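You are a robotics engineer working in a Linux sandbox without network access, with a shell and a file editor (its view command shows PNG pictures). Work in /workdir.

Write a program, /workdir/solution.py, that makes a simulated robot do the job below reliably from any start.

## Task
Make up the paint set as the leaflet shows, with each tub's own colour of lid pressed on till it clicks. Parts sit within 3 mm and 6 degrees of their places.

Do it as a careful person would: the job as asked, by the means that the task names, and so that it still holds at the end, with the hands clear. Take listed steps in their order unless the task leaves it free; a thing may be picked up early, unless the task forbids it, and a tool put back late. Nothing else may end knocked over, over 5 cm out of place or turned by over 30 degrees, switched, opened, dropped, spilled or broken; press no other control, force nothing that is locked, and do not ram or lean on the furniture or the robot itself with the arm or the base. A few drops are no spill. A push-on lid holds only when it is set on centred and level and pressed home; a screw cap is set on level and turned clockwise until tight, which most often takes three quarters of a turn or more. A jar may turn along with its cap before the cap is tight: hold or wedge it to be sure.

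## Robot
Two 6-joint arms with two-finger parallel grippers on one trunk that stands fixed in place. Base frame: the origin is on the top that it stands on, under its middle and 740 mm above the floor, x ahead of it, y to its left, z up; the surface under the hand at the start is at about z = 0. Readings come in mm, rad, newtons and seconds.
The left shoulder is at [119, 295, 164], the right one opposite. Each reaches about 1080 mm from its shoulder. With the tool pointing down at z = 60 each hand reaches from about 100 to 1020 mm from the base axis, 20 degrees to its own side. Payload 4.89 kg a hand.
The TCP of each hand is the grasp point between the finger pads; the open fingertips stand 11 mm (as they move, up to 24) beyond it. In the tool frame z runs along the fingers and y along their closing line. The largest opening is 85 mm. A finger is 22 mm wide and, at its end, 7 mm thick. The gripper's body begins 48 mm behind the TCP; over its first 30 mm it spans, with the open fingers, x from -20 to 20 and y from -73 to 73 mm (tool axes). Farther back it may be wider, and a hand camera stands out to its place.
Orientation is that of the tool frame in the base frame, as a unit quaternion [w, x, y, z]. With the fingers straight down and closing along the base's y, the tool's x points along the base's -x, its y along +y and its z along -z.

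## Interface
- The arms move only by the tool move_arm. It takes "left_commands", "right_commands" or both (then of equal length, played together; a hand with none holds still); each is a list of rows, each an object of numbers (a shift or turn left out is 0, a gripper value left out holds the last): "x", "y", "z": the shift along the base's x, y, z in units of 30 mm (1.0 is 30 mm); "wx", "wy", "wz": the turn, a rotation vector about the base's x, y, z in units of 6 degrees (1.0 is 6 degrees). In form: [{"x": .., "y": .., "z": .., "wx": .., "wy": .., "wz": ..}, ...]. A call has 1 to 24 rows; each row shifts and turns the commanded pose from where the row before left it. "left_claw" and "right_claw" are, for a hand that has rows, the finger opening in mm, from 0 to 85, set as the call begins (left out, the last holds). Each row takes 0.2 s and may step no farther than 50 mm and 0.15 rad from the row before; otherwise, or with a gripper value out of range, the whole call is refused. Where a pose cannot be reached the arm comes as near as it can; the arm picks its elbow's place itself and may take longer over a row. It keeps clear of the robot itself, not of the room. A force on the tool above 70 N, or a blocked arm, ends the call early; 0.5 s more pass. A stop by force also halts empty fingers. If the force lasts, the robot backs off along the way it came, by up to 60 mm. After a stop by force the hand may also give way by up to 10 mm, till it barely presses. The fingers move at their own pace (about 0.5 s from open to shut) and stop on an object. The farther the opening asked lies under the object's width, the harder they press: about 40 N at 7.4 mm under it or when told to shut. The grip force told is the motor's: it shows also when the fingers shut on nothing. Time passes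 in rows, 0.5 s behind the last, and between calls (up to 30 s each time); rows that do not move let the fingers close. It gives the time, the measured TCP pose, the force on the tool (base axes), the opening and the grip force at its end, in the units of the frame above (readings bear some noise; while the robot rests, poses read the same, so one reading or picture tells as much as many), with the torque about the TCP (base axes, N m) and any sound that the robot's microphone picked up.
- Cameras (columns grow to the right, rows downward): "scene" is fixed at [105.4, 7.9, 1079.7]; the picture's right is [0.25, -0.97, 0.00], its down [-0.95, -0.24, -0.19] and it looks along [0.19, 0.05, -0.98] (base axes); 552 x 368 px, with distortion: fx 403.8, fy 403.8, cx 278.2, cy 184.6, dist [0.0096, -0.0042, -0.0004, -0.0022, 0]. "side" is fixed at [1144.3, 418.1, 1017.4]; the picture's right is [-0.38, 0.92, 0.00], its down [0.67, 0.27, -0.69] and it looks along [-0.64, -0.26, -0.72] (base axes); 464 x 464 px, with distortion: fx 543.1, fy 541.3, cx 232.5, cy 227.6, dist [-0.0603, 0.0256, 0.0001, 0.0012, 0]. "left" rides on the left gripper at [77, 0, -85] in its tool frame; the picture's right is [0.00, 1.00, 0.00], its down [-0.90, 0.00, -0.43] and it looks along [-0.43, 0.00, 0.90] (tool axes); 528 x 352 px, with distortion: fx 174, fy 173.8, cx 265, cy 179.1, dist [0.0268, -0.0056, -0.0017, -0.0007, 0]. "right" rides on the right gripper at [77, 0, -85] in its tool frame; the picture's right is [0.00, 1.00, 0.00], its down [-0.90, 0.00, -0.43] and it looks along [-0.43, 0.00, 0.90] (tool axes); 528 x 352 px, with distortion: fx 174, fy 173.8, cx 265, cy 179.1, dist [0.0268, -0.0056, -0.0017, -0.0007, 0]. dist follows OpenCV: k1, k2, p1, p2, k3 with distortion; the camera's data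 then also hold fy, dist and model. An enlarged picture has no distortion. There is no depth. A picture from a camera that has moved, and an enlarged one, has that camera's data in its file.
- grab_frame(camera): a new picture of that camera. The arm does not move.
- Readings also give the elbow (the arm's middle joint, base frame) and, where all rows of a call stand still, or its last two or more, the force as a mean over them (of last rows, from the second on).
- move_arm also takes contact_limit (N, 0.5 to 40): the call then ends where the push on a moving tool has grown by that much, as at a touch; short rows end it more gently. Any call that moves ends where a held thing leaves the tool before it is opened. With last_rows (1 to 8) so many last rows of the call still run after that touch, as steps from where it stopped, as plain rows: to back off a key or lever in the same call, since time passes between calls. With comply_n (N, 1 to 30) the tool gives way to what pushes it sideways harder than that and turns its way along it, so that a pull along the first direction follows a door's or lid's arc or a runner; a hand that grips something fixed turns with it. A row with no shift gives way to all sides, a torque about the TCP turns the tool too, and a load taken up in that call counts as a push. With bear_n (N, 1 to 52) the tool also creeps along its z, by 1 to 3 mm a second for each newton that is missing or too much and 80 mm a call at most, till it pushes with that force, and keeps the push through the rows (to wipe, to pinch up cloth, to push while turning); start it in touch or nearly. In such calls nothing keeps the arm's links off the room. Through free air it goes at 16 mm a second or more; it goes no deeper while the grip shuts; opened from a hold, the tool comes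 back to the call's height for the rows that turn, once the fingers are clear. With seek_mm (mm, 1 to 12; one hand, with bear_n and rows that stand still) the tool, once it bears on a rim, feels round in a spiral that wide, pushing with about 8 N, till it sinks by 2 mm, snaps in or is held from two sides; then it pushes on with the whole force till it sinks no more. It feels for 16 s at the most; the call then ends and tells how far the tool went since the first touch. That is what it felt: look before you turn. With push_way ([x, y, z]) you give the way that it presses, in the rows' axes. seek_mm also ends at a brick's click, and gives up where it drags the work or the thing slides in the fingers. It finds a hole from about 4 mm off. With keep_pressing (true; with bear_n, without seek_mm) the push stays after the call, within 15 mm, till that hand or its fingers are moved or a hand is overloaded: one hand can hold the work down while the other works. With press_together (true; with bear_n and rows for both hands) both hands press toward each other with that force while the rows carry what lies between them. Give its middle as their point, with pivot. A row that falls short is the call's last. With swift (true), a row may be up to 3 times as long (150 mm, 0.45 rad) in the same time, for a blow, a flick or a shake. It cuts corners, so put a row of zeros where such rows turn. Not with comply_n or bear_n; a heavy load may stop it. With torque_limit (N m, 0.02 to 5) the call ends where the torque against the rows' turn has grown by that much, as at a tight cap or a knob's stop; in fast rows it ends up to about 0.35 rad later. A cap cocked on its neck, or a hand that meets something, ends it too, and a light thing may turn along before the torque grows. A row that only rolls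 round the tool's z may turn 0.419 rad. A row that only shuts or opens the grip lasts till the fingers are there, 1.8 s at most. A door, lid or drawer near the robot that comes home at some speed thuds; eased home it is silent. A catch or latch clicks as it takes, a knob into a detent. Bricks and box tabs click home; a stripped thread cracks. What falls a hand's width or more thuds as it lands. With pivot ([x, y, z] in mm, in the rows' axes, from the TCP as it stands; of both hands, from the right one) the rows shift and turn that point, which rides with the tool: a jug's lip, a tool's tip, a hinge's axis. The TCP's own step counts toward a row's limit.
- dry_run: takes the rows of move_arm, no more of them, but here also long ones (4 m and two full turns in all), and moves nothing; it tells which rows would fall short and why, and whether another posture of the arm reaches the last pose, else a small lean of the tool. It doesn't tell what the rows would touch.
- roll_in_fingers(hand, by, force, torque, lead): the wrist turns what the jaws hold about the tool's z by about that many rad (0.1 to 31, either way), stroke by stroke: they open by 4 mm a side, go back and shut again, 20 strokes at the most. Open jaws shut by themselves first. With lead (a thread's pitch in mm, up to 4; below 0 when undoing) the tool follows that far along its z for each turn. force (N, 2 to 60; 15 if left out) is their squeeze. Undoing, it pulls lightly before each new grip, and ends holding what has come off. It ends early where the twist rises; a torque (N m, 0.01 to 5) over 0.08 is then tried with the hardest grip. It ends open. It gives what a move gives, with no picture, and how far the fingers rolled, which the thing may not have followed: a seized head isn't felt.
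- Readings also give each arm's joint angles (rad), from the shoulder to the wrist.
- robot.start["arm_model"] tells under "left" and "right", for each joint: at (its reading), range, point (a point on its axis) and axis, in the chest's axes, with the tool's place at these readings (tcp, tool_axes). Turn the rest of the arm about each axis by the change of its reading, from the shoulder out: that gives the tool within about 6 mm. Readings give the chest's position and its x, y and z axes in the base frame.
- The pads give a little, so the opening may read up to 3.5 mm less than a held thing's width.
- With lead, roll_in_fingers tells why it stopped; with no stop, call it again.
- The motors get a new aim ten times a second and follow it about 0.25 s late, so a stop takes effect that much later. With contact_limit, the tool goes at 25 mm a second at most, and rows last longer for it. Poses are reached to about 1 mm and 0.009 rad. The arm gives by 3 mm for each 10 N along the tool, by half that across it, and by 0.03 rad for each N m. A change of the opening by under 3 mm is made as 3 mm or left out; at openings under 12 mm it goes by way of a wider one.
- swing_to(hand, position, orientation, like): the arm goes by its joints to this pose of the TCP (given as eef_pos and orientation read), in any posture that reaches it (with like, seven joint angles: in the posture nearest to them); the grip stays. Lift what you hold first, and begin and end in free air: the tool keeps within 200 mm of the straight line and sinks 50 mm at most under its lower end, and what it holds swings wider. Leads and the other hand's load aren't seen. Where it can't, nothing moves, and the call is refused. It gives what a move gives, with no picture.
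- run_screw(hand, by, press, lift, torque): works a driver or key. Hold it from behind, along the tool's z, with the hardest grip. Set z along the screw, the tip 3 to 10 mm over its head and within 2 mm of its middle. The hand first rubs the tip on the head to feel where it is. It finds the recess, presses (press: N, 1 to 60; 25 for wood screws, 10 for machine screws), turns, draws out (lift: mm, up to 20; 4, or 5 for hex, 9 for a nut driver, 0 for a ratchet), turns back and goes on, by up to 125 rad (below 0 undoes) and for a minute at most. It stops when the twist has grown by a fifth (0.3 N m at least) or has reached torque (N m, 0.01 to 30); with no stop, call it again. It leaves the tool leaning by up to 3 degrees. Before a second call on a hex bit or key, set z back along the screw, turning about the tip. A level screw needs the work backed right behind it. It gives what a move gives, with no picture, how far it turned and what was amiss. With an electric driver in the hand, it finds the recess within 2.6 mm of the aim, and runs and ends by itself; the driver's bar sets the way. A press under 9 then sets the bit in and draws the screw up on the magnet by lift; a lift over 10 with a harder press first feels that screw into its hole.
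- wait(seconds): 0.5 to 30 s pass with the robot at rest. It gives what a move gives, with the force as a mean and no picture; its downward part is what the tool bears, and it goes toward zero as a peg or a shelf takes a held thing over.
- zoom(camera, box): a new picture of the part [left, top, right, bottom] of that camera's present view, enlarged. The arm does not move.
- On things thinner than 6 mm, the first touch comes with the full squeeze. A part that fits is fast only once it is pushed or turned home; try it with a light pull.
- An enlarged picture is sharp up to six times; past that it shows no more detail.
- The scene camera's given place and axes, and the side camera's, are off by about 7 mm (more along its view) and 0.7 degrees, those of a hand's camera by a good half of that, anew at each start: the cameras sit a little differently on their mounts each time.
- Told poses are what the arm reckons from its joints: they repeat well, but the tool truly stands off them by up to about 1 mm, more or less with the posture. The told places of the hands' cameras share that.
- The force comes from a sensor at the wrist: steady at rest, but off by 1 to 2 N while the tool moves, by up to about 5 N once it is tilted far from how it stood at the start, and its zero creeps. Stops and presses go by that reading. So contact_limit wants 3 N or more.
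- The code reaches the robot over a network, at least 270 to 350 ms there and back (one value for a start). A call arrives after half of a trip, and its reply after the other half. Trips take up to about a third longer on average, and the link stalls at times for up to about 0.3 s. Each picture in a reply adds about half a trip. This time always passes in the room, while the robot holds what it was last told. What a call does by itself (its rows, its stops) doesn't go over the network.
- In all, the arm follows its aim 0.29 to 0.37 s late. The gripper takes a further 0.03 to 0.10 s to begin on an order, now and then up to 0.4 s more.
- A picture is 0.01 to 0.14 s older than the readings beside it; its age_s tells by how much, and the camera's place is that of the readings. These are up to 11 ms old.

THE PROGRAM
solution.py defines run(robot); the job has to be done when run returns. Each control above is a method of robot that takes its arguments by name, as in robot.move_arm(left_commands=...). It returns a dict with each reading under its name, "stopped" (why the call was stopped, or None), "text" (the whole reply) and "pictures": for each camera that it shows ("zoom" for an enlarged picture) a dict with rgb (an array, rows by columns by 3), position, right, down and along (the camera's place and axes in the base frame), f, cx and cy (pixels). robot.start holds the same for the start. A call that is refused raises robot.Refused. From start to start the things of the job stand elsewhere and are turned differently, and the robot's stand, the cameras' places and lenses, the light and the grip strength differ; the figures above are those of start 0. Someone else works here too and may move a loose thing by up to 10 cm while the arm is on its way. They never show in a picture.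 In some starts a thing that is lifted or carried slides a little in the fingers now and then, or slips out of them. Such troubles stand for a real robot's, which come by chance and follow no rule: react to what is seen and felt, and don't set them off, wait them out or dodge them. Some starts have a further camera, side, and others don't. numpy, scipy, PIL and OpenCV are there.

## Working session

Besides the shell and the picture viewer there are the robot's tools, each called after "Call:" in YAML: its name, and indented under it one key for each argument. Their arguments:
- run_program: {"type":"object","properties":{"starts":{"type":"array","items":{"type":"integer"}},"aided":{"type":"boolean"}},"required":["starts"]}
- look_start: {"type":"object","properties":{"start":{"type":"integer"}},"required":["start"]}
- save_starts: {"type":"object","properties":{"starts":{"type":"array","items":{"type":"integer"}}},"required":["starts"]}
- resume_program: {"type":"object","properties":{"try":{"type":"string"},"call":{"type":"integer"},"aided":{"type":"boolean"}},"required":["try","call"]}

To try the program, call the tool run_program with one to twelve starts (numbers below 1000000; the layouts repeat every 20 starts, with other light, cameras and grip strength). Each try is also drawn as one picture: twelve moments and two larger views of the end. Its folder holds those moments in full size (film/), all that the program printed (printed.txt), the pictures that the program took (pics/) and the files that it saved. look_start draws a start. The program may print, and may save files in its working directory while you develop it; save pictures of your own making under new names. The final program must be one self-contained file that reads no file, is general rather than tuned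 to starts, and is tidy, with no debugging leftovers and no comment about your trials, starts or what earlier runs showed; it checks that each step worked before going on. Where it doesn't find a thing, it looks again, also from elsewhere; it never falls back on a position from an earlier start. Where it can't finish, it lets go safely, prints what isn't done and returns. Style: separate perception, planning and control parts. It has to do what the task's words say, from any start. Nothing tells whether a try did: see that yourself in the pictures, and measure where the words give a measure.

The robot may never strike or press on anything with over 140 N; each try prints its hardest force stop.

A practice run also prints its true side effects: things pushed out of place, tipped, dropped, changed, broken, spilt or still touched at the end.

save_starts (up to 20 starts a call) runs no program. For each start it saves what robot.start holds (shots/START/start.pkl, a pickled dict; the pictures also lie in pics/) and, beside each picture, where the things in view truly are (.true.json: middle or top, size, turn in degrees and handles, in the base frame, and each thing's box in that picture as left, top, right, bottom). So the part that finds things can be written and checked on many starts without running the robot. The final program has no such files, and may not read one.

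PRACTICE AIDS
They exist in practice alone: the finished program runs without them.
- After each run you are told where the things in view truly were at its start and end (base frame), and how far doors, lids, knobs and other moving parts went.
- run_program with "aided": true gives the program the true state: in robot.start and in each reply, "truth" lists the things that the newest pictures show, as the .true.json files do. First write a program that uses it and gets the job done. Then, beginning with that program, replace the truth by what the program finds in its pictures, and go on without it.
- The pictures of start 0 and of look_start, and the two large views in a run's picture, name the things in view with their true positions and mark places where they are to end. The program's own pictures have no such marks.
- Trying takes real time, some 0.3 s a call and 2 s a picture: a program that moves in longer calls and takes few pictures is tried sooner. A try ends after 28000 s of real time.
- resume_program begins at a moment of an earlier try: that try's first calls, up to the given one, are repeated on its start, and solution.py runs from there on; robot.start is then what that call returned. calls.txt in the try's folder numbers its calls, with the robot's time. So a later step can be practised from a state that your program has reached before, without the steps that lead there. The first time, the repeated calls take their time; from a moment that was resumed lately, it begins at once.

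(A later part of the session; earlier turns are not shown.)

```bash
cd /workdir; ls; ls runs dev tmp; wc -l src/*.py
```

```text
dev
pics
runs
shots
solution.py
src
start0
tmp
dev:
base.py
build.sh
col1.py
ed.py
geo1.py
geo2.py
geo3.py
geo4.py
lib.py
mont.py
ov1.py
replay.py
resume.py
room.py
tr.sh
trace.py
util.py

runs:
002_start0
003_start9
004_start0
006_start0
007_start0
008_start0
009_start1
009_start2
009_start3
010_start1
011_start4
011_start5
011_start6
012_start4
012_start5
012_start6

tmp:
L004.png
L006.png
L007.png
P.pkl
b_drop.py
b_err.py
c.py
cal.pkl
d.py
e1.py
e2.py
e3.py
e4.py
hold_008_start0.pkl
hold_009_start1.pkl
hold_009_start2.pkl
hold_009_start3.pkl
m1.png
m2.png
t1.py
t2.py
t3.py
t4.py
t5.py
t6.py
t7.py
t8.py
t9.py
v.py
  422 src/a_model.py
  407 src/b_perception.py
  287 src/c_planning.py
  137 src/d_control.py
  466 src/e_job.py
 1719 total
```

```bash
cd /workdir; cat src/a_model.py
```

```text
"""Make up the paint set: each tub into the ring of its colour, its lid clicked on, the brush into its socket.

Lengths are in mm, forces in N and angles in rad. Places are in the base frame unless said otherwise.
The parts of this file: geometry, models of the things and of the robot, perception, planning, control, the job.
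"""
from contextlib import suppress
from dataclasses import dataclass
from functools import lru_cache
from itertools import chain, combinations, product
from typing import NamedTuple

import cv2
import numpy as np
from scipy.optimize import least_squares
from scipy.spatial.transform import Rotation

# ======================================================================================================================
# Geometry
# ======================================================================================================================

X, Y, Z = np.eye(3)
DEG = np.pi / 180


def norm(v):
    return np.linalg.norm(v, axis=-1)


def unit(v):
    return v / np.maximum(norm(v), 1e-12)[..., None]


def wrap(angle):
    return (angle + np.pi) % (2 * np.pi) - np.pi


def heading(angle):
    """The level unit vector at this angle from the x axis."""
    return np.stack([np.cos(angle), np.sin(angle), np.zeros_like(angle)], axis=-1)


def bearing(v):
    return np.arctan2(v[1], v[0])


def angle_between(a, b):
    return np.arccos(np.clip(unit(a) @ unit(b), -1, 1))


def rotation(vector):
    return Rotation.from_rotvec(vector).as_matrix()


def rotation_vector(matrix):
    return Rotation.from_matrix(matrix).as_rotvec()


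def swing(a, b):
    """The rotation vector of the shortest turn from direction a to direction b."""
    axis = np.cross(a, b)
    return (unit(axis) if norm(axis) > 1e-9 else Y) * angle_between(a, b)


class Pose:
    """A frame: its origin p and its axes, the columns of R."""

    def __init__(self, p, R=np.eye(3)):
        self.p, self.R = np.array(p, float), R

    def __matmul__(self, other):
        return Pose(self(other.p), self.R @ other.R)

    def __call__(self, points):
        return np.asarray(points) @ self.R.T + self.p

    def local(self, points):
        return (points - self.p) @ self.R

    def inverse(self):
        return Pose(-self.p @ self.R, self.R.T)

    def shifted(self, shift):
        return Pose(self.p + shift, self.R)

    def nudged(self, step, pivot=np.zeros(3)):
        """This frame shifted by step[:3] and turned by step[3:] about pivot, all in its own axes."""
        turn = rotation(step[3:])
        return self @ Pose(step[:3] + pivot - turn @ pivot, turn)

    @property
    def axis(self):
        return self.R[:, 2]

    @property
    def lean(self):
        return angle_between(self.axis, Z)


class Box(NamedTuple):
    pose: Pose
    half: np.ndarray

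    @staticmethod
    def spanning(x, y, z):
        span = np.array([x, y, z], float)
        return Box(Pose(span.mean(1)), abs(span[:, 1] - span[:, 0]) / 2)

    def within(self, frame):
        return Box(frame @ self.pose, self.half)

    def grown(self, margin):
        return Box(self.pose, self.half + margin)

    def surface(self, spacing):
        """Points that cover the faces."""
        grid = np.array(list(product(*(np.linspace(-1, 1, int(np.ceil(2 * h / spacing)) + 1) for h in self.half))))
        return self.pose(grid[abs(grid).max(1) == 1] * self.half)

    def distance(self, points):
        beyond = abs(self.pose.local(points)) - self.half
        return norm(np.maximum(beyond, 0)) + np.minimum(beyond.max(-1), 0)

    def hit(self, origin, rays):
        """How far each ray runs before it enters."""
        start, way = self.pose.local(origin), rays @ self.pose.R + 1e-12
        a, b = (-self.half - start) / way, (self.half - start) / way
        enter, leave = np.minimum(a, b).max(1), np.maximum(a, b).min(1)
        return np.where((0 < enter) & (enter < leave), enter, np.inf)


class Balls(NamedTuple):
    centres: np.ndarray
    radii: np.ndarray

    @staticmethod
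    def along(*rods):
        """Balls that fill rods, each given as (one end, other end, radius)."""
        rows = [np.linspace([*a, r], [*b, r], int(norm(np.subtract(b, a)) / (0.8 * r)) + 2) for a, b, r in rods]
        rows = np.concatenate(rows)
        return Balls(rows[:, :3], rows[:, 3])

    def grown(self, margin):
        return Balls(self.centres, self.radii + margin)

    def distance(self, points):
        squares = (points ** 2).sum(1)[:, None] - 2 * points @ self.centres.T + (self.centres ** 2).sum(1)
        return (np.sqrt(np.maximum(squares, 0)) - self.radii).min(1)

    def hit(self, origin, rays):
        to = self.centres - origin
        along = rays @ to.T
        inside = self.radii ** 2 - (to ** 2).sum(1) + along ** 2
        enter = along - np.sqrt(np.maximum(inside, 0))
        return np.where((inside > 0) & (enter > 0), enter, np.inf).min(1)


# ======================================================================================================================
# Models of the things
# ======================================================================================================================

RED, ORANGE, YELLOW, GREEN, BLUE, PURPLE, WOOD = range(7)
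GREY, HIDDEN = -1, -2
NAMES = ('red', 'orange', 'yellow', 'green', 'blue', 'purple')
LEAFLET_ORDER = (YELLOW, ORANGE, RED, PURPLE, BLUE, GREEN)


class Shape:
    """A solid of revolution about z.

    Each row of its profile is (radius, height, whether the stretch from there to the next row is coloured).
    Each row of its hull is a cylinder (radius, from, to). It is gripped at the height grip, where it is width wide.
    """

    def __init__(self, profile, hull, grip=0.0, width=0.0):
        self.r, self.z, coloured = np.array(profile, float).T
        self.coloured = coloured[:-1] > 0
        self.hull, self.grip, self.width = hull, grip * Z, width
        self.middle = (self.z.min() + self.z.max()) / 2 * Z
        self.size = np.hypot(self.r, self.z - self.middle[2]).max()
        circle = heading(np.arange(16) * np.pi / 8)
        self.surface = np.concatenate([r * circle + z * Z for r, low, high in hull
                                       for z in np.linspace(low, high, int((high - low) / 14) + 2)])

    def hit(self, origin, rays):
        """How far each ray runs before it meets the surface, and whether that is coloured there."""
        dr, dz = np.diff(self.r), np.diff(self.z)
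        length = np.hypot(dr, dz)
        dr, dz = dr / length, dz / length
        # Along a stretch of the profile, dz * radius = offset + slope * run.
        offset, slope = dz * self.r[:-1] + dr * (origin[2] - self.z[:-1]), dr * rays[:, 2:]
        sideways, inward = (rays[:, :2] ** 2).sum(1)[:, None], (rays[:, :2] @ origin[:2])[:, None]
        away = origin[:2] @ origin[:2]
        a, b = dz ** 2 * sideways - slope ** 2 + 1e-15, dz ** 2 * inward - offset * slope
        root = np.sqrt(np.maximum(b ** 2 - a * (dz ** 2 * away - offset ** 2), 0))
        run = np.stack([-b - root, -b + root]) / a
        r = np.sqrt(np.maximum(away + 2 * inward * run + sideways * run ** 2, 0)) - self.r[:-1]
        z = origin[2] + rays[:, 2:] * run - self.z[:-1]
        on = (abs(r * dz - z * dr) < 1e-3) & (abs(r * dr + z * dz - length / 2) <= length / 2) & (run > 0)
        run = np.where(on, run, np.inf).min(0)
        return run.min(1), self.coloured[run.argmin(1)]

    def contours(self, eye):
        """Points and tangents of all that may show as an edge from eye: the profile's circles and the flanks."""
        circle = heading(np.arange(48) * np.pi / 24)
        points = [r * circle + z * Z for r, z in zip(self.r, self.z) if r > 0]
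        tangents = [np.cross(Z, circle)] * len(points)
        for r0, r1, z0, z1 in zip(self.r, self.r[1:], self.z, self.z[1:]):
            grazing = (r0 + (r1 - r0) * (eye[2] - z0) / (z1 - z0)) / norm(eye[:2]) if abs(z1 - z0) > 5 else 1
            if abs(grazing) < 1:
                for out in heading(bearing(eye) + np.array([-1, 1]) * np.arccos(grazing)):
                    line = np.linspace(r0 * out + z0 * Z, r1 * out + z1 * Z, int(abs(z1 - z0) / 2) + 2)
                    points.append(line[1:-1])
                    tangents.append(unit(np.diff(line, axis=0))[1:])
        return np.concatenate(points), np.concatenate(tangents)


TUB = Shape([(0, 0, 0), (14.5, 0, 0), (15.4, 1, 1), (15.4, 21, 0), (15.5, 23, 0), (13.35, 23, 0), (13.35, 30, 0),
             (12.15, 30, 0), (12.15, 29.7, 1), (0, 29.7, 0)], hull=[(15.5, 0, 30)], grip=17, width=31)
LID = Shape([(0, 10, 1), (15, 10, 1), (15, 0, 1), (17, 0, 1), (16.9, 11.3, 1), (16.3, 12, 1), (0, 12, 0)],
            hull=[(17, 0, 12)], grip=6, width=34)
BRUSH = Shape([(0, 0, 1), (4.8, 0, 1), (6.5, 2, 1), (6.5, 83, 1), (5.05, 104, 0), (4.6, 125, 0), (5.5, 133, 0),
               (1.5, 149, 0), (0, 149, 0)], hull=[(6.5, 0, 149)], grip=86, width=13)
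BLOCK = Shape([(32, 0, 1), (32, 33.5, 1), (30.5, 35, 1), (8, 35, 1), (8, 8, 1), (0, 8, 0)], hull=[(32, 0, 35)])
RING = Shape([(20.35, 0, 1), (19.56, 9.9, 1), (17.3, 9.9, 1), (16.15, 9, 1), (16.15, 0, 0)], hull=[(20, 0, 10)])
SOCKET = Shape([(14.2, 0, 0), (11, 30, 0), (8.55, 30, 0), (7, 28.4, 0), (7, 0, 0)], hull=[(14, 0, 12), (13, 12, 30)])


class Body(NamedTuple):
    shape: Shape
    colour: int
    pose: Pose

    def within(self, frame):
        return Body(self.shape, self.colour, frame @ self.pose)

    @property
    def middle(self):
        return self.pose(self.shape.middle)

    def distance(self, points):
        local = self.pose.local(points)
        nearest = np.inf
        for radius, low, high in self.shape.hull:
            out, up = norm(local[:, :2]) - radius, abs(local[:, 2] - (low + high) / 2) - (high - low) / 2
            gap = np.hypot(np.maximum(out, 0), np.maximum(up, 0)) + np.minimum(np.maximum(out, up), 0)
            nearest = np.minimum(nearest, gap)
        return nearest


# The holder, in its own frame: the origin is on the table between the middle rings, x points to the socket's end.
PLATE = Box.spanning((-93.5, 142.5), (-64, 64), (0, 8))
RING_SEATS = {colour: Pose([58 * (colour % 3 - 1), 30 if colour < GREEN else -30, 8]) for colour in LEAFLET_ORDER}
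RINGS = [Body(RING, colour, seat) for colour, seat in RING_SEATS.items()]
BRUSH_SEAT = Pose([114, 30, 8])
CLOSED_LID = 23 * Z
BRUSH_IN_BLOCK = 8 * Z

# The leaflet's stand, in its own frame: the origin is the middle of the sheet's lower edge, x points to its back.
SHEET = Pose([0, 0, 3], rotation(30 * DEG * Y))
SHEET_HALF_WIDTH, SHEET_HEIGHT = 210, 303
STAND = Box.spanning((0, 100), (-SHEET_HALF_WIDTH, SHEET_HALF_WIDTH), (0, SHEET_HEIGHT)).within(SHEET)


@dataclass(eq=False)
class Thing:
    """A loose thing, and what is known of it."""
    name: str
    shape: Shape
    colour: int
    seat: Pose = None           # where it belongs, in the holder's frame
    base: 'Thing' = None        # the thing that has to be in place under it
    pose: Pose = None           # where it lies loose, if that is known
    hint: np.ndarray = None     # else, where it was last
    upset: bool = False         # it may lie any way, and on anything
    placed: bool = False

    def at(self, pose):
        return Body(self.shape, self.colour, pose)


class World:
    """What is known of the table top."""

    def __init__(self):
        self.holder = self.stand = None
        self.strangers = []
        tubs = [Thing(f'{NAMES[c]} tub', TUB, c, RING_SEATS[c]) for c in LEAFLET_ORDER]
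        lids = [Thing(f'{NAMES[t.colour]} lid', LID, t.colour, t.seat.shifted(CLOSED_LID), t) for t in tubs]
        self.brush, self.block = Thing('brush', BRUSH, WOOD, BRUSH_SEAT), Thing('brush block', BLOCK, WOOD)
        self.brush_in_block = True
        self.parts = tubs + lids + [self.brush]

    def fittings(self, without=None):
        """All that is on the holder, in its frame."""
        placed = [part.at(part.seat) for part in self.parts if part.placed and part is not without]
        return RINGS + [Body(SOCKET, GREY, BRUSH_SEAT)] + placed

    def loose(self, without=None):
        return [thing.at(thing.pose) for thing in self.parts + [self.block] if thing.pose and thing is not without]

    def bodies(self, without=None):
        return [body.within(self.holder) for body in self.fittings(without) if self.holder] + self.loose(without)

    def obstacles(self, without=None):
        plate = [PLATE.within(self.holder)] if self.holder else []
        stand = [STAND.within(self.stand).grown(6)] if self.stand else []
        return self.bodies(without) + plate + stand + self.strangers + POST

    def missing(self):
        return [thing for thing in self.parts[:-1] + [self.block] if not (thing.pose or thing.placed)]

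    def lose(self, thing, hint):
        """Note that the thing is somewhere near the hint, no one knows how."""
        thing.pose, thing.hint, thing.upset, thing.placed = None, hint, True, False

    def move(self, thing, pose):
        thing.pose, thing.hint = pose, None
        if thing is self.block and self.brush_in_block:
            self.brush.pose = pose.shifted(BRUSH_IN_BLOCK)


# ======================================================================================================================
# Model of the robot
# ======================================================================================================================

POST = [Balls.along(((0, 0, 0), (0, 0, 15), 52), ((0, 0, 50), (0, 0, 100), 26), ((0, 0, 100), (-200, 0, 900), 21)),
        Box.spanning((-120, 74), (-28, 28), (76, 102))]
DOWN = np.diag([-1.0, 1.0, -1.0])
CAMERA_AXES = rotation(-25.5 * DEG * Y) @ rotation(90 * DEG * Z)
CAMERA = Pose([77, 0, -85], CAMERA_AXES)
WIDE_OPEN = 85


def tool_axes(yaw, pitch=0.0):
    """The axes of a tool that points down, turned by yaw; pitch raises the camera's side."""
    return rotation(yaw * Z) @ DOWN @ rotation(pitch * Y)


def fingertip(gap):
    """How far the fingers reach beyond the TCP."""
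    return np.sqrt(57 ** 2 - (gap / 2 - 6) ** 2) - 32.9


def finger_boxes(gap):
    """Pads, finger backs and knuckles, in the tool frame."""
    tip = fingertip(gap)
    return [Box.spanning((-x, x), side * (gap / 2 + np.array(y)), tip - np.array(z)) for side in (-1, 1)
            for x, y, z in ((11, (0, 7.5), (0, 38)), (8, (7.5, 14), (8, 40)), (14, (0, 28), (34, 66)))]


PALM = Box.spanning((-20, 20), (-73, 73), (-78, -48))
HOUSINGS = [Box.spanning((-38, 38), (-38, 38), (-130, -72)), Box.spanning((-54, -30), (-22, 22), (-127, -63)),
            Box.spanning((40, 107), (-18, 18), (-128, -72))]


@lru_cache(maxsize=None)
def hand_skin(gap):
    """Balls over the hand's surface, in the tool frame; their radii are the room that is to be left."""
    fingers = np.concatenate([box.surface(11) for box in finger_boxes(gap)])
    rest = np.concatenate([box.surface(24) for box in [PALM] + HOUSINGS])
    rest = rest[(rest[:, 2] > -100) | (norm(rest[:, :2]) > 50)]
    room = np.clip(1 + 0.1 * (fingertip(gap) - fingers[:, 2]), 1, 5)
    return Balls(np.concatenate([fingers, rest]), np.concatenate([room, np.full(len(rest), 8.0)]))


class Arm:
    """The kinematics of one arm, with its elbow up."""
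    SHOULDER_HEIGHT, UPPER_ARM, FOREARM, WRIST_OFFSET, WRIST_LENGTH, TOOL_LENGTH = 164, 425, 392, 134, 100, 242

    def __init__(self, side, foot):
        self.side, self.sign, self.foot = side, 1 if side == 'right' else -1, np.array([foot[0], foot[1], 0.0])

    def posture(self, tool):
        """The links as rods and the angle of the last joint; None where the tool's pose is out of reach."""
        wrist = tool.p - self.TOOL_LENGTH * tool.axis
        distance = norm((wrist - self.foot)[:2])
        if distance < self.WRIST_OFFSET + 40:
            return None
        pan = wrap(bearing(wrist - self.foot) - np.arcsin(self.sign * self.WRIST_OFFSET / distance))
        ahead, across = heading(pan), heading(pan + np.pi / 2)
        link = np.cross(tool.axis, across)
        if norm(link) < 0.35 or abs(pan) > 2.93:
            return None
        link, aside = unit(link), self.sign * across
        shoulder, knuckle = self.foot + self.SHOULDER_HEIGHT * Z, wrist - self.WRIST_LENGTH * link
        out, up = (knuckle - shoulder) @ ahead, knuckle[2] - shoulder[2]
        span = np.hypot(out, up)
        if not 150 < span < self.UPPER_ARM + self.FOREARM - 6:
            return None
        rise = np.arctan2(up, out) + np.arccos((self.UPPER_ARM ** 2 + span ** 2 - self.FOREARM ** 2)
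                                               / (2 * self.UPPER_ARM * span))
        elbow = shoulder + self.UPPER_ARM * (np.cos(rise) * ahead + np.sin(rise) * Z)
        roll = np.arctan2(link @ tool.R[:, 1], -link @ tool.R[:, 0])
        if abs(roll) > 2.95:
            return None
        forearm_end = knuckle - (self.WRIST_OFFSET - 7) * aside
        inner = [(self.foot, shoulder, 66), (shoulder, shoulder + 145 * aside, 64),
                 (shoulder + 138 * aside, elbow + 138 * aside, 52)]
        outer = [(elbow + 145 * aside, elbow + 7 * aside, 62), (elbow + 7 * aside, forearm_end, 44),
                 (forearm_end - 10 * aside, knuckle, 44), (knuckle - 15 * link, wrist, 44),
                 (wrist - 15 * tool.axis, tool.p - 130 * tool.axis, 44)]
        return inner, outer, roll

    def links(self, tool):
        """Balls that fill the arm up to its wrist."""
        inner, outer, _ = self.posture(tool) or ([(self.foot, self.foot + 200 * Z, 200)], [], 0)
        return Balls.along(*inner, *outer[:-1])

    def solid(self, tool):
        """Balls that fill the arm and its hand."""
        rods = (((0, -45, -60), (0, 45, -60), 40), ((0, 0, -100), CAMERA.p, 38), ((0, -35, -5), (0, 35, -5), 28),
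                ((0, 0, -100), (0, 0, -self.TOOL_LENGTH), 44))
        hand = Balls.along(*((tool(a), tool(b), radius) for a, b, radius in rods))
        return Balls(*map(np.concatenate, zip(self.links(tool), hand)))

    def parked(self):
        """A pose behind the arm's foot, where shoulder and elbow too are turned away from the work."""
        pan = -self.sign * 160 * DEG
        place = self.foot + 540 * heading(pan) + self.sign * self.WRIST_OFFSET * heading(pan + np.pi / 2)
        return Pose(place + 280 * Z, tool_axes(pan))
```

```bash
cd /workdir; cat src/b_perception.py
```

```text
# ======================================================================================================================
# Perception
# ======================================================================================================================

# Each colour's hue and how far it may stray, in degrees.
HUES = {RED: (-2, 12), ORANGE: (19, 9), YELLOW: (49, 13), GREEN: (128, 38), BLUE: (-136, 18), PURPLE: (-93, 22),
        WOOD: (34, 15)}
LOOKALIKES = {WOOD: (ORANGE, YELLOW), ORANGE: (WOOD,), YELLOW: (WOOD,)}
WORK_ZONE = Box.spanning((-60, 760), (-620, 620), (-100, 200))

# How far a first guess may be off, along and about a thing's own axes.
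ON_TABLE = np.array([10, 10, 0, 0, 0, 0])
HOLDER_ON_TABLE = np.array([10, 10, 0, 0, 0, 0.1])
IN_FINGERS = np.array([0.6, 0.4, 1.5, 0.005, 0.03, 0])
IN_SEAT = np.array([1, 1, 1.5, 0, 0, 0])
AS_SEEN = np.array([3, 3, 0.5, 0.03, 0.03, 0])
ANY_WAY = np.array([6, 6, 6, 0.3, 0.3, 0])
BLEED = 0.6             # pixels


class View:
    """A picture without distortion or colour cast, its camera's pose, and the screens that hide things in it."""

    def __init__(self, picture, pose, screens):
        self.pose, self.screens, self.f = pose, screens, picture['f']
        self.centre = np.array([picture['cx'], picture['cy']])
        rgb = np.asarray(picture['rgb'], np.float32)
        if picture.get('dist') is not None:
            lens, ideal = (np.array([[self.f, 0, self.centre[0]], [0, fy, self.centre[1]], [0, 0, 1]])
                           for fy in (picture.get('fy', self.f), self.f))
            rgb = cv2.undistort(rgb, lens, np.asarray(picture['dist'], float), None, ideal)
        rgb = cv2.GaussianBlur(rgb, (0, 0), 0.7)
        sample = rgb[::4, ::4].reshape(-1, 3) + 1
        sample = sample[sample.max(1) > 0.6 * np.median(sample.max(1))]
        rgb = rgb / np.median(sample / sample.mean(1, keepdims=True), axis=0)
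        warm, green = rgb[..., 0] - (rgb[..., 1] + rgb[..., 2]) / 2, 0.866 * (rgb[..., 1] - rgb[..., 2])
        self.grey, self.chroma, self.hue = rgb.mean(2), np.hypot(warm, green), np.degrees(np.arctan2(green, warm))
        self.saturation = self.chroma / (rgb.max(2) + 15)
        self.size = np.array(self.grey.shape[::-1])
        self.strengths = {}

    def strength(self, colour):
        """How much of this colour each pixel has."""
        if colour not in self.strengths:
            hue, stray = HUES[colour]
            off = abs((self.hue - hue + 180) % 360 - 180)
            self.strengths[colour] = self.chroma * np.clip(0.5 + (stray - off) / 4, 0, 1)
        return self.strengths[colour]

    def mask(self, colour):
        return (self.strength(colour) > 0.5 * self.chroma) & (self.saturation > 0.21)

    def project(self, points, pose=None):
        local = (pose or self.pose).local(points)
        return self.centre + self.f * local[..., :2] / np.maximum(local[..., 2:], 1)

    def scale(self, points):
        """Pixels to the millimetre at these points."""
        return self.f / np.maximum(self.pose.local(points)[..., 2], 1)

    def rays(self, pixels):
        flat = (pixels - self.centre) / self.f
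        return unit(np.concatenate([flat, np.ones_like(flat[..., :1])], axis=-1) @ self.pose.R.T)

    def at_height(self, pixel, height):
        ray = self.rays(pixel)
        return self.pose.p + ray * (height - self.pose.p[2]) / min(ray[2], -1e-3)

    def contains(self, pixels):
        return ((pixels > 2) & (pixels < self.size - 3)).all(-1)

    @staticmethod
    def sample(image, pixels):
        return cv2.remap(image.astype(np.float32), pixels.astype(np.float32), None, cv2.INTER_LINEAR)

    def render(self, pixels, bodies, screens=True):
        """The distance and the colour that these pixels would show of the bodies."""
        rays = self.rays(pixels).reshape(-1, 3)
        depth, colours = np.full(len(rays), np.inf), np.full(len(rays), GREY)
        for body in bodies:
            to = body.middle - self.pose.p
            near = np.flatnonzero(to @ to - (rays @ to) ** 2 < body.shape.size ** 2)
            if len(near):
                run, coloured = body.shape.hit(body.pose.local(self.pose.p), rays[near] @ body.pose.R)
                first = run < depth[near]
                depth[near[first]], colours[near[first]] = run[first], np.where(coloured[first], body.colour, GREY)
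        if screens:
            for screen in self.screens:
                colours[screen.hit(self.pose.p, rays) < depth] = HIDDEN
            colours[~self.contains(pixels).ravel()] = HIDDEN
        return depth.reshape(pixels.shape[:-1]), colours.reshape(pixels.shape[:-1])

    def blobs(self, colour):
        """The middles of the patches of this colour over the table, with their widths."""
        _, _, stats, _ = cv2.connectedComponentsWithStats(self.mask(colour).astype(np.uint8))
        found = []
        for left, top, width, height, area in stats[1:][stats[1:, 4] >= 12]:
            pixel = np.array([left + (width - 1) / 2, top + (height - 1) / 2])
            point = self.at_height(pixel, 16)
            scale = self.scale(point)
            steep = self.rays(pixel)[2] < -0.5
            if steep and area > 50 * scale ** 2 and WORK_ZONE.distance(point) < 0:
                found.append((point, max(width, height) / scale))
        return found


# ---- Fine places, from the edges of coloured surfaces ----------------------------------------------------------------

class Edges(NamedTuple):
    """Points of a model, and the edges that a view shows for them."""
    view: View
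    points: np.ndarray
    pixels: np.ndarray
    normals: np.ndarray
    scales: np.ndarray
    expected: int

    def misfit(self, frame, camera=None):
        return ((self.view.project(frame(self.points), camera) - self.pixels) * self.normals).sum(1) / self.scales

    def agreeing(self, frame, camera=None):
        return int((abs(self.misfit(frame, camera)) < 0.35 + 0.6 / self.scales).sum())


class Fit(NamedTuple):
    pose: Pose
    support: float      # the share of the expected edge points that the pictures bear out
    edges: list


def trace_edges(view, frame, members, others, reach):
    """Look for the members' colour edges within reach of where they would show if their frame stood at frame."""
    bodies = [member.within(frame) for member in members]
    points, tangents, colours = [], [], []
    for body in bodies:
        local, along = body.shape.contours(body.pose.local(view.pose.p))
        points.append(body.pose(local))
        tangents.append(along @ body.pose.R.T)
        colours.append(np.full(len(local), body.colour))
    points, tangents, colours = map(np.concatenate, (points, tangents, colours))
    pixels, scales = view.project(points), view.scale(points)
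    normals = unit(view.project(points + 0.1 * tangents) - pixels)[:, ::-1] * [1, -1]

    across = np.array([-0.8, -0.06, 0.06, 0.8])[:, None, None]
    depth, shown = view.render(pixels + across * scales[:, None] * normals, bodies + others)
    own = shown == colours
    clean = (own[0] == own[1]) & (own[1] != own[2]) & (own[2] == own[3]) & (shown != HIDDEN).all(0) & (colours >= 0)
    clean &= abs(depth[1:3].min(0) - norm(points - view.pose.p)) < 2.5
    normals = np.where(own[0][:, None], normals, -normals)
    points, pixels, normals, scales, colours = (a[clean] for a in (points, pixels, normals, scales, colours))
    if not len(points):
        return Edges(view, points, pixels, normals, scales, 0)

    half = max(reach * np.median(scales), 1.5)
    step = max(0.5, half / 40)
    offsets = np.arange(-np.ceil(half / step) - 3, np.ceil(half / step) + 4) * step
    lines = pixels[:, None] + normals[:, None] * offsets[:, None]
    strength = np.zeros(lines.shape[:2])
    for colour in set(colours):
        strength[colours == colour] = view.sample(view.strength(colour), lines[colours == colour])
    # The compressed strength picks the border of the colour and not of its shading; the plain one then places it.
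    compressed = strength / (strength + 30)
    fall = compressed[:, 1:-5] - compressed[:, 5:-1]
    chosen, rows = fall.argmax(1) + 3, np.arange(len(fall))
    slope = np.maximum(strength[:, :-1] - strength[:, 1:], 0) ** 2
    weights = slope * (abs(np.arange(slope.shape[1]) + 1 - chosen[:, None]) <= 4)
    offset = weights @ (offsets[:-1] + step / 2) / (weights.sum(1) + 1e-9)
    found = fall[rows, chosen - 3] > 0.09
    return Edges(view, frame.local(points[found]), (pixels + normals * offset[:, None])[found], normals[found],
                 scales[found], len(points))


def softened(misfit, scale):
    """A misfit whose square grows only slowly beyond the scale."""
    return np.sign(misfit) * scale * np.sqrt(np.log1p((misfit / scale) ** 2))


def fit_frame(views, guess, members, others, spread, reaches=(5, 2.5, 1.2), pivot=np.zeros(3)):
    """Move the frame of a rigid group of bodies until their edges lie on those in the pictures.

    Blur makes a colour seem to swell or shrink by a fraction of a pixel; that is found along with the frame.
    """
    free = spread > 0

    def frame(x):
        step = np.zeros(6)
        step[free] = x[1:] * spread[free]
        return guess.nudged(step, pivot)

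    def misfit(x, reach):
        misfits = np.concatenate([e.misfit(frame(x)) + BLEED * x[0] / e.scales for e in edges])
        return np.concatenate([softened(misfits, reach / 5), 0.4 * x])

    x, edges = np.zeros(1 + free.sum()), []
    for reach in reaches:
        edges = [trace_edges(view, frame(x), members, others, reach) for view in views]
        x = least_squares(misfit, x, args=[reach], max_nfev=25).x
    edges = [e._replace(pixels=e.pixels - BLEED * x[0] * e.normals) for e in edges]
    expected = sum(e.expected for e in edges)
    return Fit(frame(x), sum(e.agreeing(frame(x)) for e in edges) / max(expected, 16), edges)


def fit_thing(views, thing, guess, others, spread, reaches=(5, 2.5, 1.2)):
    return fit_frame(views, guess, [thing.at(Pose(np.zeros(3)))], others, spread, reaches, thing.shape.grip)


# ---- Rough places, from the outlines of coloured patches -------------------------------------------------------------

class Patch:
    """A square of a view round a point, sampled evenly: which samples have a colour, and which may be trusted."""

    def __init__(self, view, point, colour, others, size, reach):
        self.view, self.colour, self.point = view, colour, point
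        self.pitch = max(size / 24, 1.0)
        self.margin = int(reach / self.pitch) + 1
        count = int(1.25 * size / self.pitch) + 5 + self.margin
        line = np.arange(-count, count + 1) * self.pitch * view.scale(point)
        self.pixels = view.project(point) + np.stack(np.meshgrid(line, line), axis=-1)
        depth, shown = view.render(self.pixels, others)
        alike = np.isin(shown, (colour, *LOOKALIKES.get(colour, ())))
        taken = cv2.dilate(alike.astype(np.uint8), np.ones((5, 5), np.uint8)) > 0
        self.open = ~(taken | (shown == HIDDEN) | (depth < norm(point - view.pose.p) - 5))
        self.coloured = (view.sample(view.mask(colour), self.pixels) > 0.5) & self.open

    def match(self, body):
        """Slide the body's outline over the patch. Gives the overlap's worth and quality, and the body's pixel."""
        inner = self.pixels[self.margin:-self.margin, self.margin:-self.margin]
        outline = (self.view.render(inner, [body], screens=False)[1] == self.colour).astype(np.float32)
        wider = cv2.dilate(outline, np.ones((9, 9), np.uint8))
        both, visible, nearby = (cv2.matchTemplate(image.astype(np.float32), template, cv2.TM_CCORR) for
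                                 image, template in ((self.coloured, outline), (self.open, outline),
                                                     (self.coloured, wider)))
        worth = np.where(visible > max(0.4 * outline.sum(), 20), 3 * both - visible - nearby, -1e6)
        best = np.unravel_index(worth.argmax(), worth.shape)
        quality = both[best] / (visible[best] + nearby[best] - both[best]) if worth[best] > -1e6 else np.nan
        shift = self.pixels[best] - inner[0, 0]
        return worth[best] * self.pitch ** 2, quality, self.view.project(body.middle) + shift


def spot(view, body, others, reach):
    """Look for a body near its place, at its height. Gives worth, quality (nan if it cannot be seen) and pose."""
    pixel = view.project(body.middle)
    if not view.contains(pixel) or view.rays(pixel)[2] > -0.55:
        return -np.inf, np.nan, body.pose
    worth, quality, pixel = Patch(view, body.middle, body.colour, others, body.shape.size, reach).match(body)
    return worth, quality, body.pose.shifted(view.at_height(pixel, body.middle[2]) - body.middle)


def locate_holder(views, world, spread=HOLDER_ON_TABLE, also=()):
    """The fit of the holder: where it was, or else wherever its pattern of colours shows. None if it is not seen."""
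    def fit(guess):
        others = [body.within(guess) for body in world.fittings()[len(RINGS):]] + world.loose() + list(also)
        return fit_frame(views, guess, RINGS, others, spread, reaches=(7, 3.5, 1.5, 1.2))

    if world.holder:
        found = fit(world.holder)
        if found.support > 0.6:
            return found
    blobs = [(colour, point) for view in views for colour in RING_SEATS for point, width in view.blobs(colour)
             if 18 < width < 75]
    guesses = []
    for (c0, p0), (c1, p1) in combinations(blobs, 2):
        seen, true = p1 - p0, RING_SEATS[c1].p - RING_SEATS[c0].p
        if c0 != c1 and abs(norm(seen) - norm(true)) < 12:
            turn = rotation((bearing(seen) - bearing(true)) * Z)
            guess = Pose(((p0 + p1) / 2 - turn @ (RING_SEATS[c0].p + true / 2)) * [1, 1, 0], turn)
            misses = [min([norm((point - guess(seat.p))[:2]) for c, point in blobs if c == colour] + [16])
                      for colour, seat in RING_SEATS.items()]
            guesses.append((sum(misses), sum(miss < 16 for miss in misses), guess))
    for _, matched, guess in sorted(guesses, key=lambda entry: entry[0])[:4]:
        if matched >= 3:
            found = fit(guess)
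            if found.support > 0.55:
                return found
    return None


def locate_loose(views, world, reach=12):
    """Bring the places of the loose things up to date, as far as these views show them standing on the table."""
    def best(thing, poses, reach):
        others = [] if thing is world.block and world.brush_in_block else world.bodies(without=thing)
        found = [spot(view, thing.at(pose), others, reach) for view, pose in poses]
        return max(found, key=lambda entry: entry[0], default=(-np.inf, np.nan, None))

    missing = [thing for thing in world.missing() if not thing.upset]
    for thing in world.parts[:-1] + [world.block]:
        if thing.pose and not thing.upset:
            _, quality, pose = best(thing, [(view, thing.pose) for view in views], reach)
            if quality > 0.6:
                world.move(thing, pose)
            elif not quality > 0.4:
                missing.append(thing)
    blobs = {colour: [(view, point) for view in views for point, width in view.blobs(colour) if width < 130]
             for colour in {thing.colour for thing in missing}}
    found = []
    for thing in missing:
        near = [(view, Pose(point * [1, 1, 0])) for view, point in blobs[thing.colour]
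                if not thing.pose or norm(point - thing.pose.p) < 150]
        found.append((*best(thing, near, 16), thing))
    for _, _, pose, thing in sorted((entry for entry in found if entry[1] > 0.68), key=lambda entry: -entry[1]):
        if all(norm((body.pose.p - pose.p)[:2]) > 24 for body in world.loose(without=thing) if body.shape is not BRUSH):
            world.move(thing, pose)


def locate_strays(views, world, colours=HUES):
    """Patches of colour that no known thing accounts for, largest first: (area, colour, place)."""
    strays = []
    for view, colour in product(views, colours):
        for point, width in view.blobs(colour):
            patch = Patch(view, point, colour, world.bodies(), min(width, 170) / 2, 0)
            solid = cv2.morphologyEx(patch.coloured.astype(np.uint8), cv2.MORPH_OPEN, np.ones((3, 3), np.uint8)) > 0
            if solid.sum() * patch.pitch ** 2 > 70:
                strays.append((solid.sum() * patch.pitch ** 2, colour, view.at_height(patch.pixels[solid].mean(0), 16)))
    return sorted(strays, key=lambda entry: -entry[0])


def overlap(view, body, others):
    """How well the body's colour, as it would show, and that in the picture cover each other; nan if it is hidden."""
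    patch = Patch(view, body.middle, body.colour, others, body.shape.size, 0)
    outline = view.render(patch.pixels, others + [body])[1] == body.colour
    outline &= patch.open
    wider = cv2.dilate(outline.astype(np.uint8), np.ones((9, 9), np.uint8)) > 0
    either = (outline | patch.coloured & wider).sum()
    return (outline & patch.coloured).sum() / either if outline.sum() > 30 else np.nan


def solve_pose(views, part, hint, others):
    """The pose of a part that may lie any way near the hint, from views of several sides; None if nothing fits."""
    shape = part.shape
    patches = [Patch(view, hint, part.colour, others, shape.size, 22 + 0.3 * shape.size) for view in views]
    leans = np.array([0, 30, 60, 80, 90, 100, 120, 150, 180]) * DEG
    guesses = []
    for lean in leans:
        for way in np.linspace(0, 2 * np.pi, int(np.sin(lean) * (48 if shape is BRUSH else 18)) + 1, endpoint=False):
            axes = rotation(way * Z) @ rotation(lean * Y)
            body = part.at(Pose(hint - axes @ shape.middle, axes))
            matches = [patch.match(body) for patch in patches]
            rays = [(view.pose.p, view.rays(m[2]), m[0]) for view, m in zip(views, matches) if m[1] > 0]
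            if len(rays) >= 2:
                across = [np.eye(3) - np.outer(ray, ray) for _, ray, _ in rays]
                middle = np.linalg.solve(sum(across), sum(a @ eye for a, (eye, _, _) in zip(across, rays)))
                miss = max(norm(a @ (middle - eye)) for a, (eye, _, _) in zip(across, rays))
                worth = sum(worth for _, _, worth in rays)
                guesses.append((worth - 0.03 * miss * abs(worth), body.pose.shifted(middle - hint)))
    results = []
    for _, guess in sorted(guesses, key=lambda entry: -entry[0])[:8]:
        fit = fit_thing(views, part, guess, others, ANY_WAY, reaches=(6, 4, 2, 1.2))
        covers = [c for c in (overlap(view, part.at(fit.pose), others) for view in views) if c >= 0]
        if covers and fit.pose(shape.surface)[:, 2].min() > -4:
            results.append((fit.support + np.mean(covers), fit.pose))
    score, pose = max(results, key=lambda entry: entry[0], default=(0, None))
    return pose if score > 1.1 else None


def is_near(part, pose, seat):
    """Whether a part that is seen at this pose can be in its seat."""
    miss = norm(pose(part.shape.grip) - seat(part.shape.grip))
    return miss < (9 if part.shape is BRUSH else 5) and pose.lean < 12 * DEG


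def locate_stand(view):
    """The pose of the leaflet's stand, from its bright sheet against the table; None if that is not seen."""
    zone = np.array(list(product(np.linspace(150, 450, 12), np.linspace(-350, 350, 24), [0])))
    table = np.median(view.sample(view.grey, view.project(zone)[None]))
    bright = np.clip((view.grey / table - 1.15) / 0.25, 0, 1)
    lower = [((0, y, 0), Z) for y in np.linspace(-190, 190, 14)]
    sides = [((0, side * SHEET_HALF_WIDTH, z), -side * Y) for side in (-1, 1) for z in np.linspace(20, 200, 7)]
    border, inward = np.array(lower + sides, float).transpose(1, 0, 2)

    def search(xs, ys, yaws, depth):
        places, results = np.array(list(product(xs, ys, [0]))), []
        for yaw in yaws:
            turn = rotation(yaw * Z)
            inside, outside = (view.project(places[:, None] + SHEET(border + way * inward) @ turn.T)
                               for way in (depth, -depth))
            step = view.sample(bright, inside) - view.sample(bright, outside)
            score = (step * (view.contains(inside) & view.contains(outside))).sum(1)
            top = score >= score.max() - 0.3
            results.append((score.max(), *np.median(places[top], axis=0)[:2], yaw))
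        return max(results)

    _, x, y, yaw = search(np.arange(300, 720, 8), np.arange(-450, 450, 8), np.arange(-24, 25, 3) * DEG, 14)
    around = np.arange(-16, 17, 1.5)
    score, x, y, yaw = search(x + around, y + around, yaw + np.arange(-4, 4.1, 0.5) * DEG, 5)
    return Pose([x, y, 0], rotation(yaw * Z)) if score > 10 else None


def calibrate(tools, fits, mount):
    """The camera's pose in the tool frame, the holder's pose and the worst support, from several views of it."""
    guess = fits[0].pose
    guess = Pose(guess.p * [1, 1, 0], rotation(bearing(guess.R[:, 0]) * Z))
    spread = np.array([6, 6, 6, 0.01, 0.01, 0.01])

    def poses(x):
        return mount.nudged(x[:6] * spread), guess.nudged(np.array([x[6], x[7], 0, 0, 0, x[8] / 100]))

    def misfit(x):
        camera, holder = poses(x)
        return np.concatenate([fit.edges[0].misfit(holder, tool @ camera) for tool, fit in zip(tools, fits)]
                              + [2 * x[:6]])

    x = least_squares(misfit, np.zeros(9), loss='soft_l1', f_scale=0.4).x
    camera, holder = poses(x)
    worst = max(np.median(abs(fit.edges[0].misfit(holder, tool @ camera))) for tool, fit in zip(tools, fits))
    return camera, holder, worst
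```

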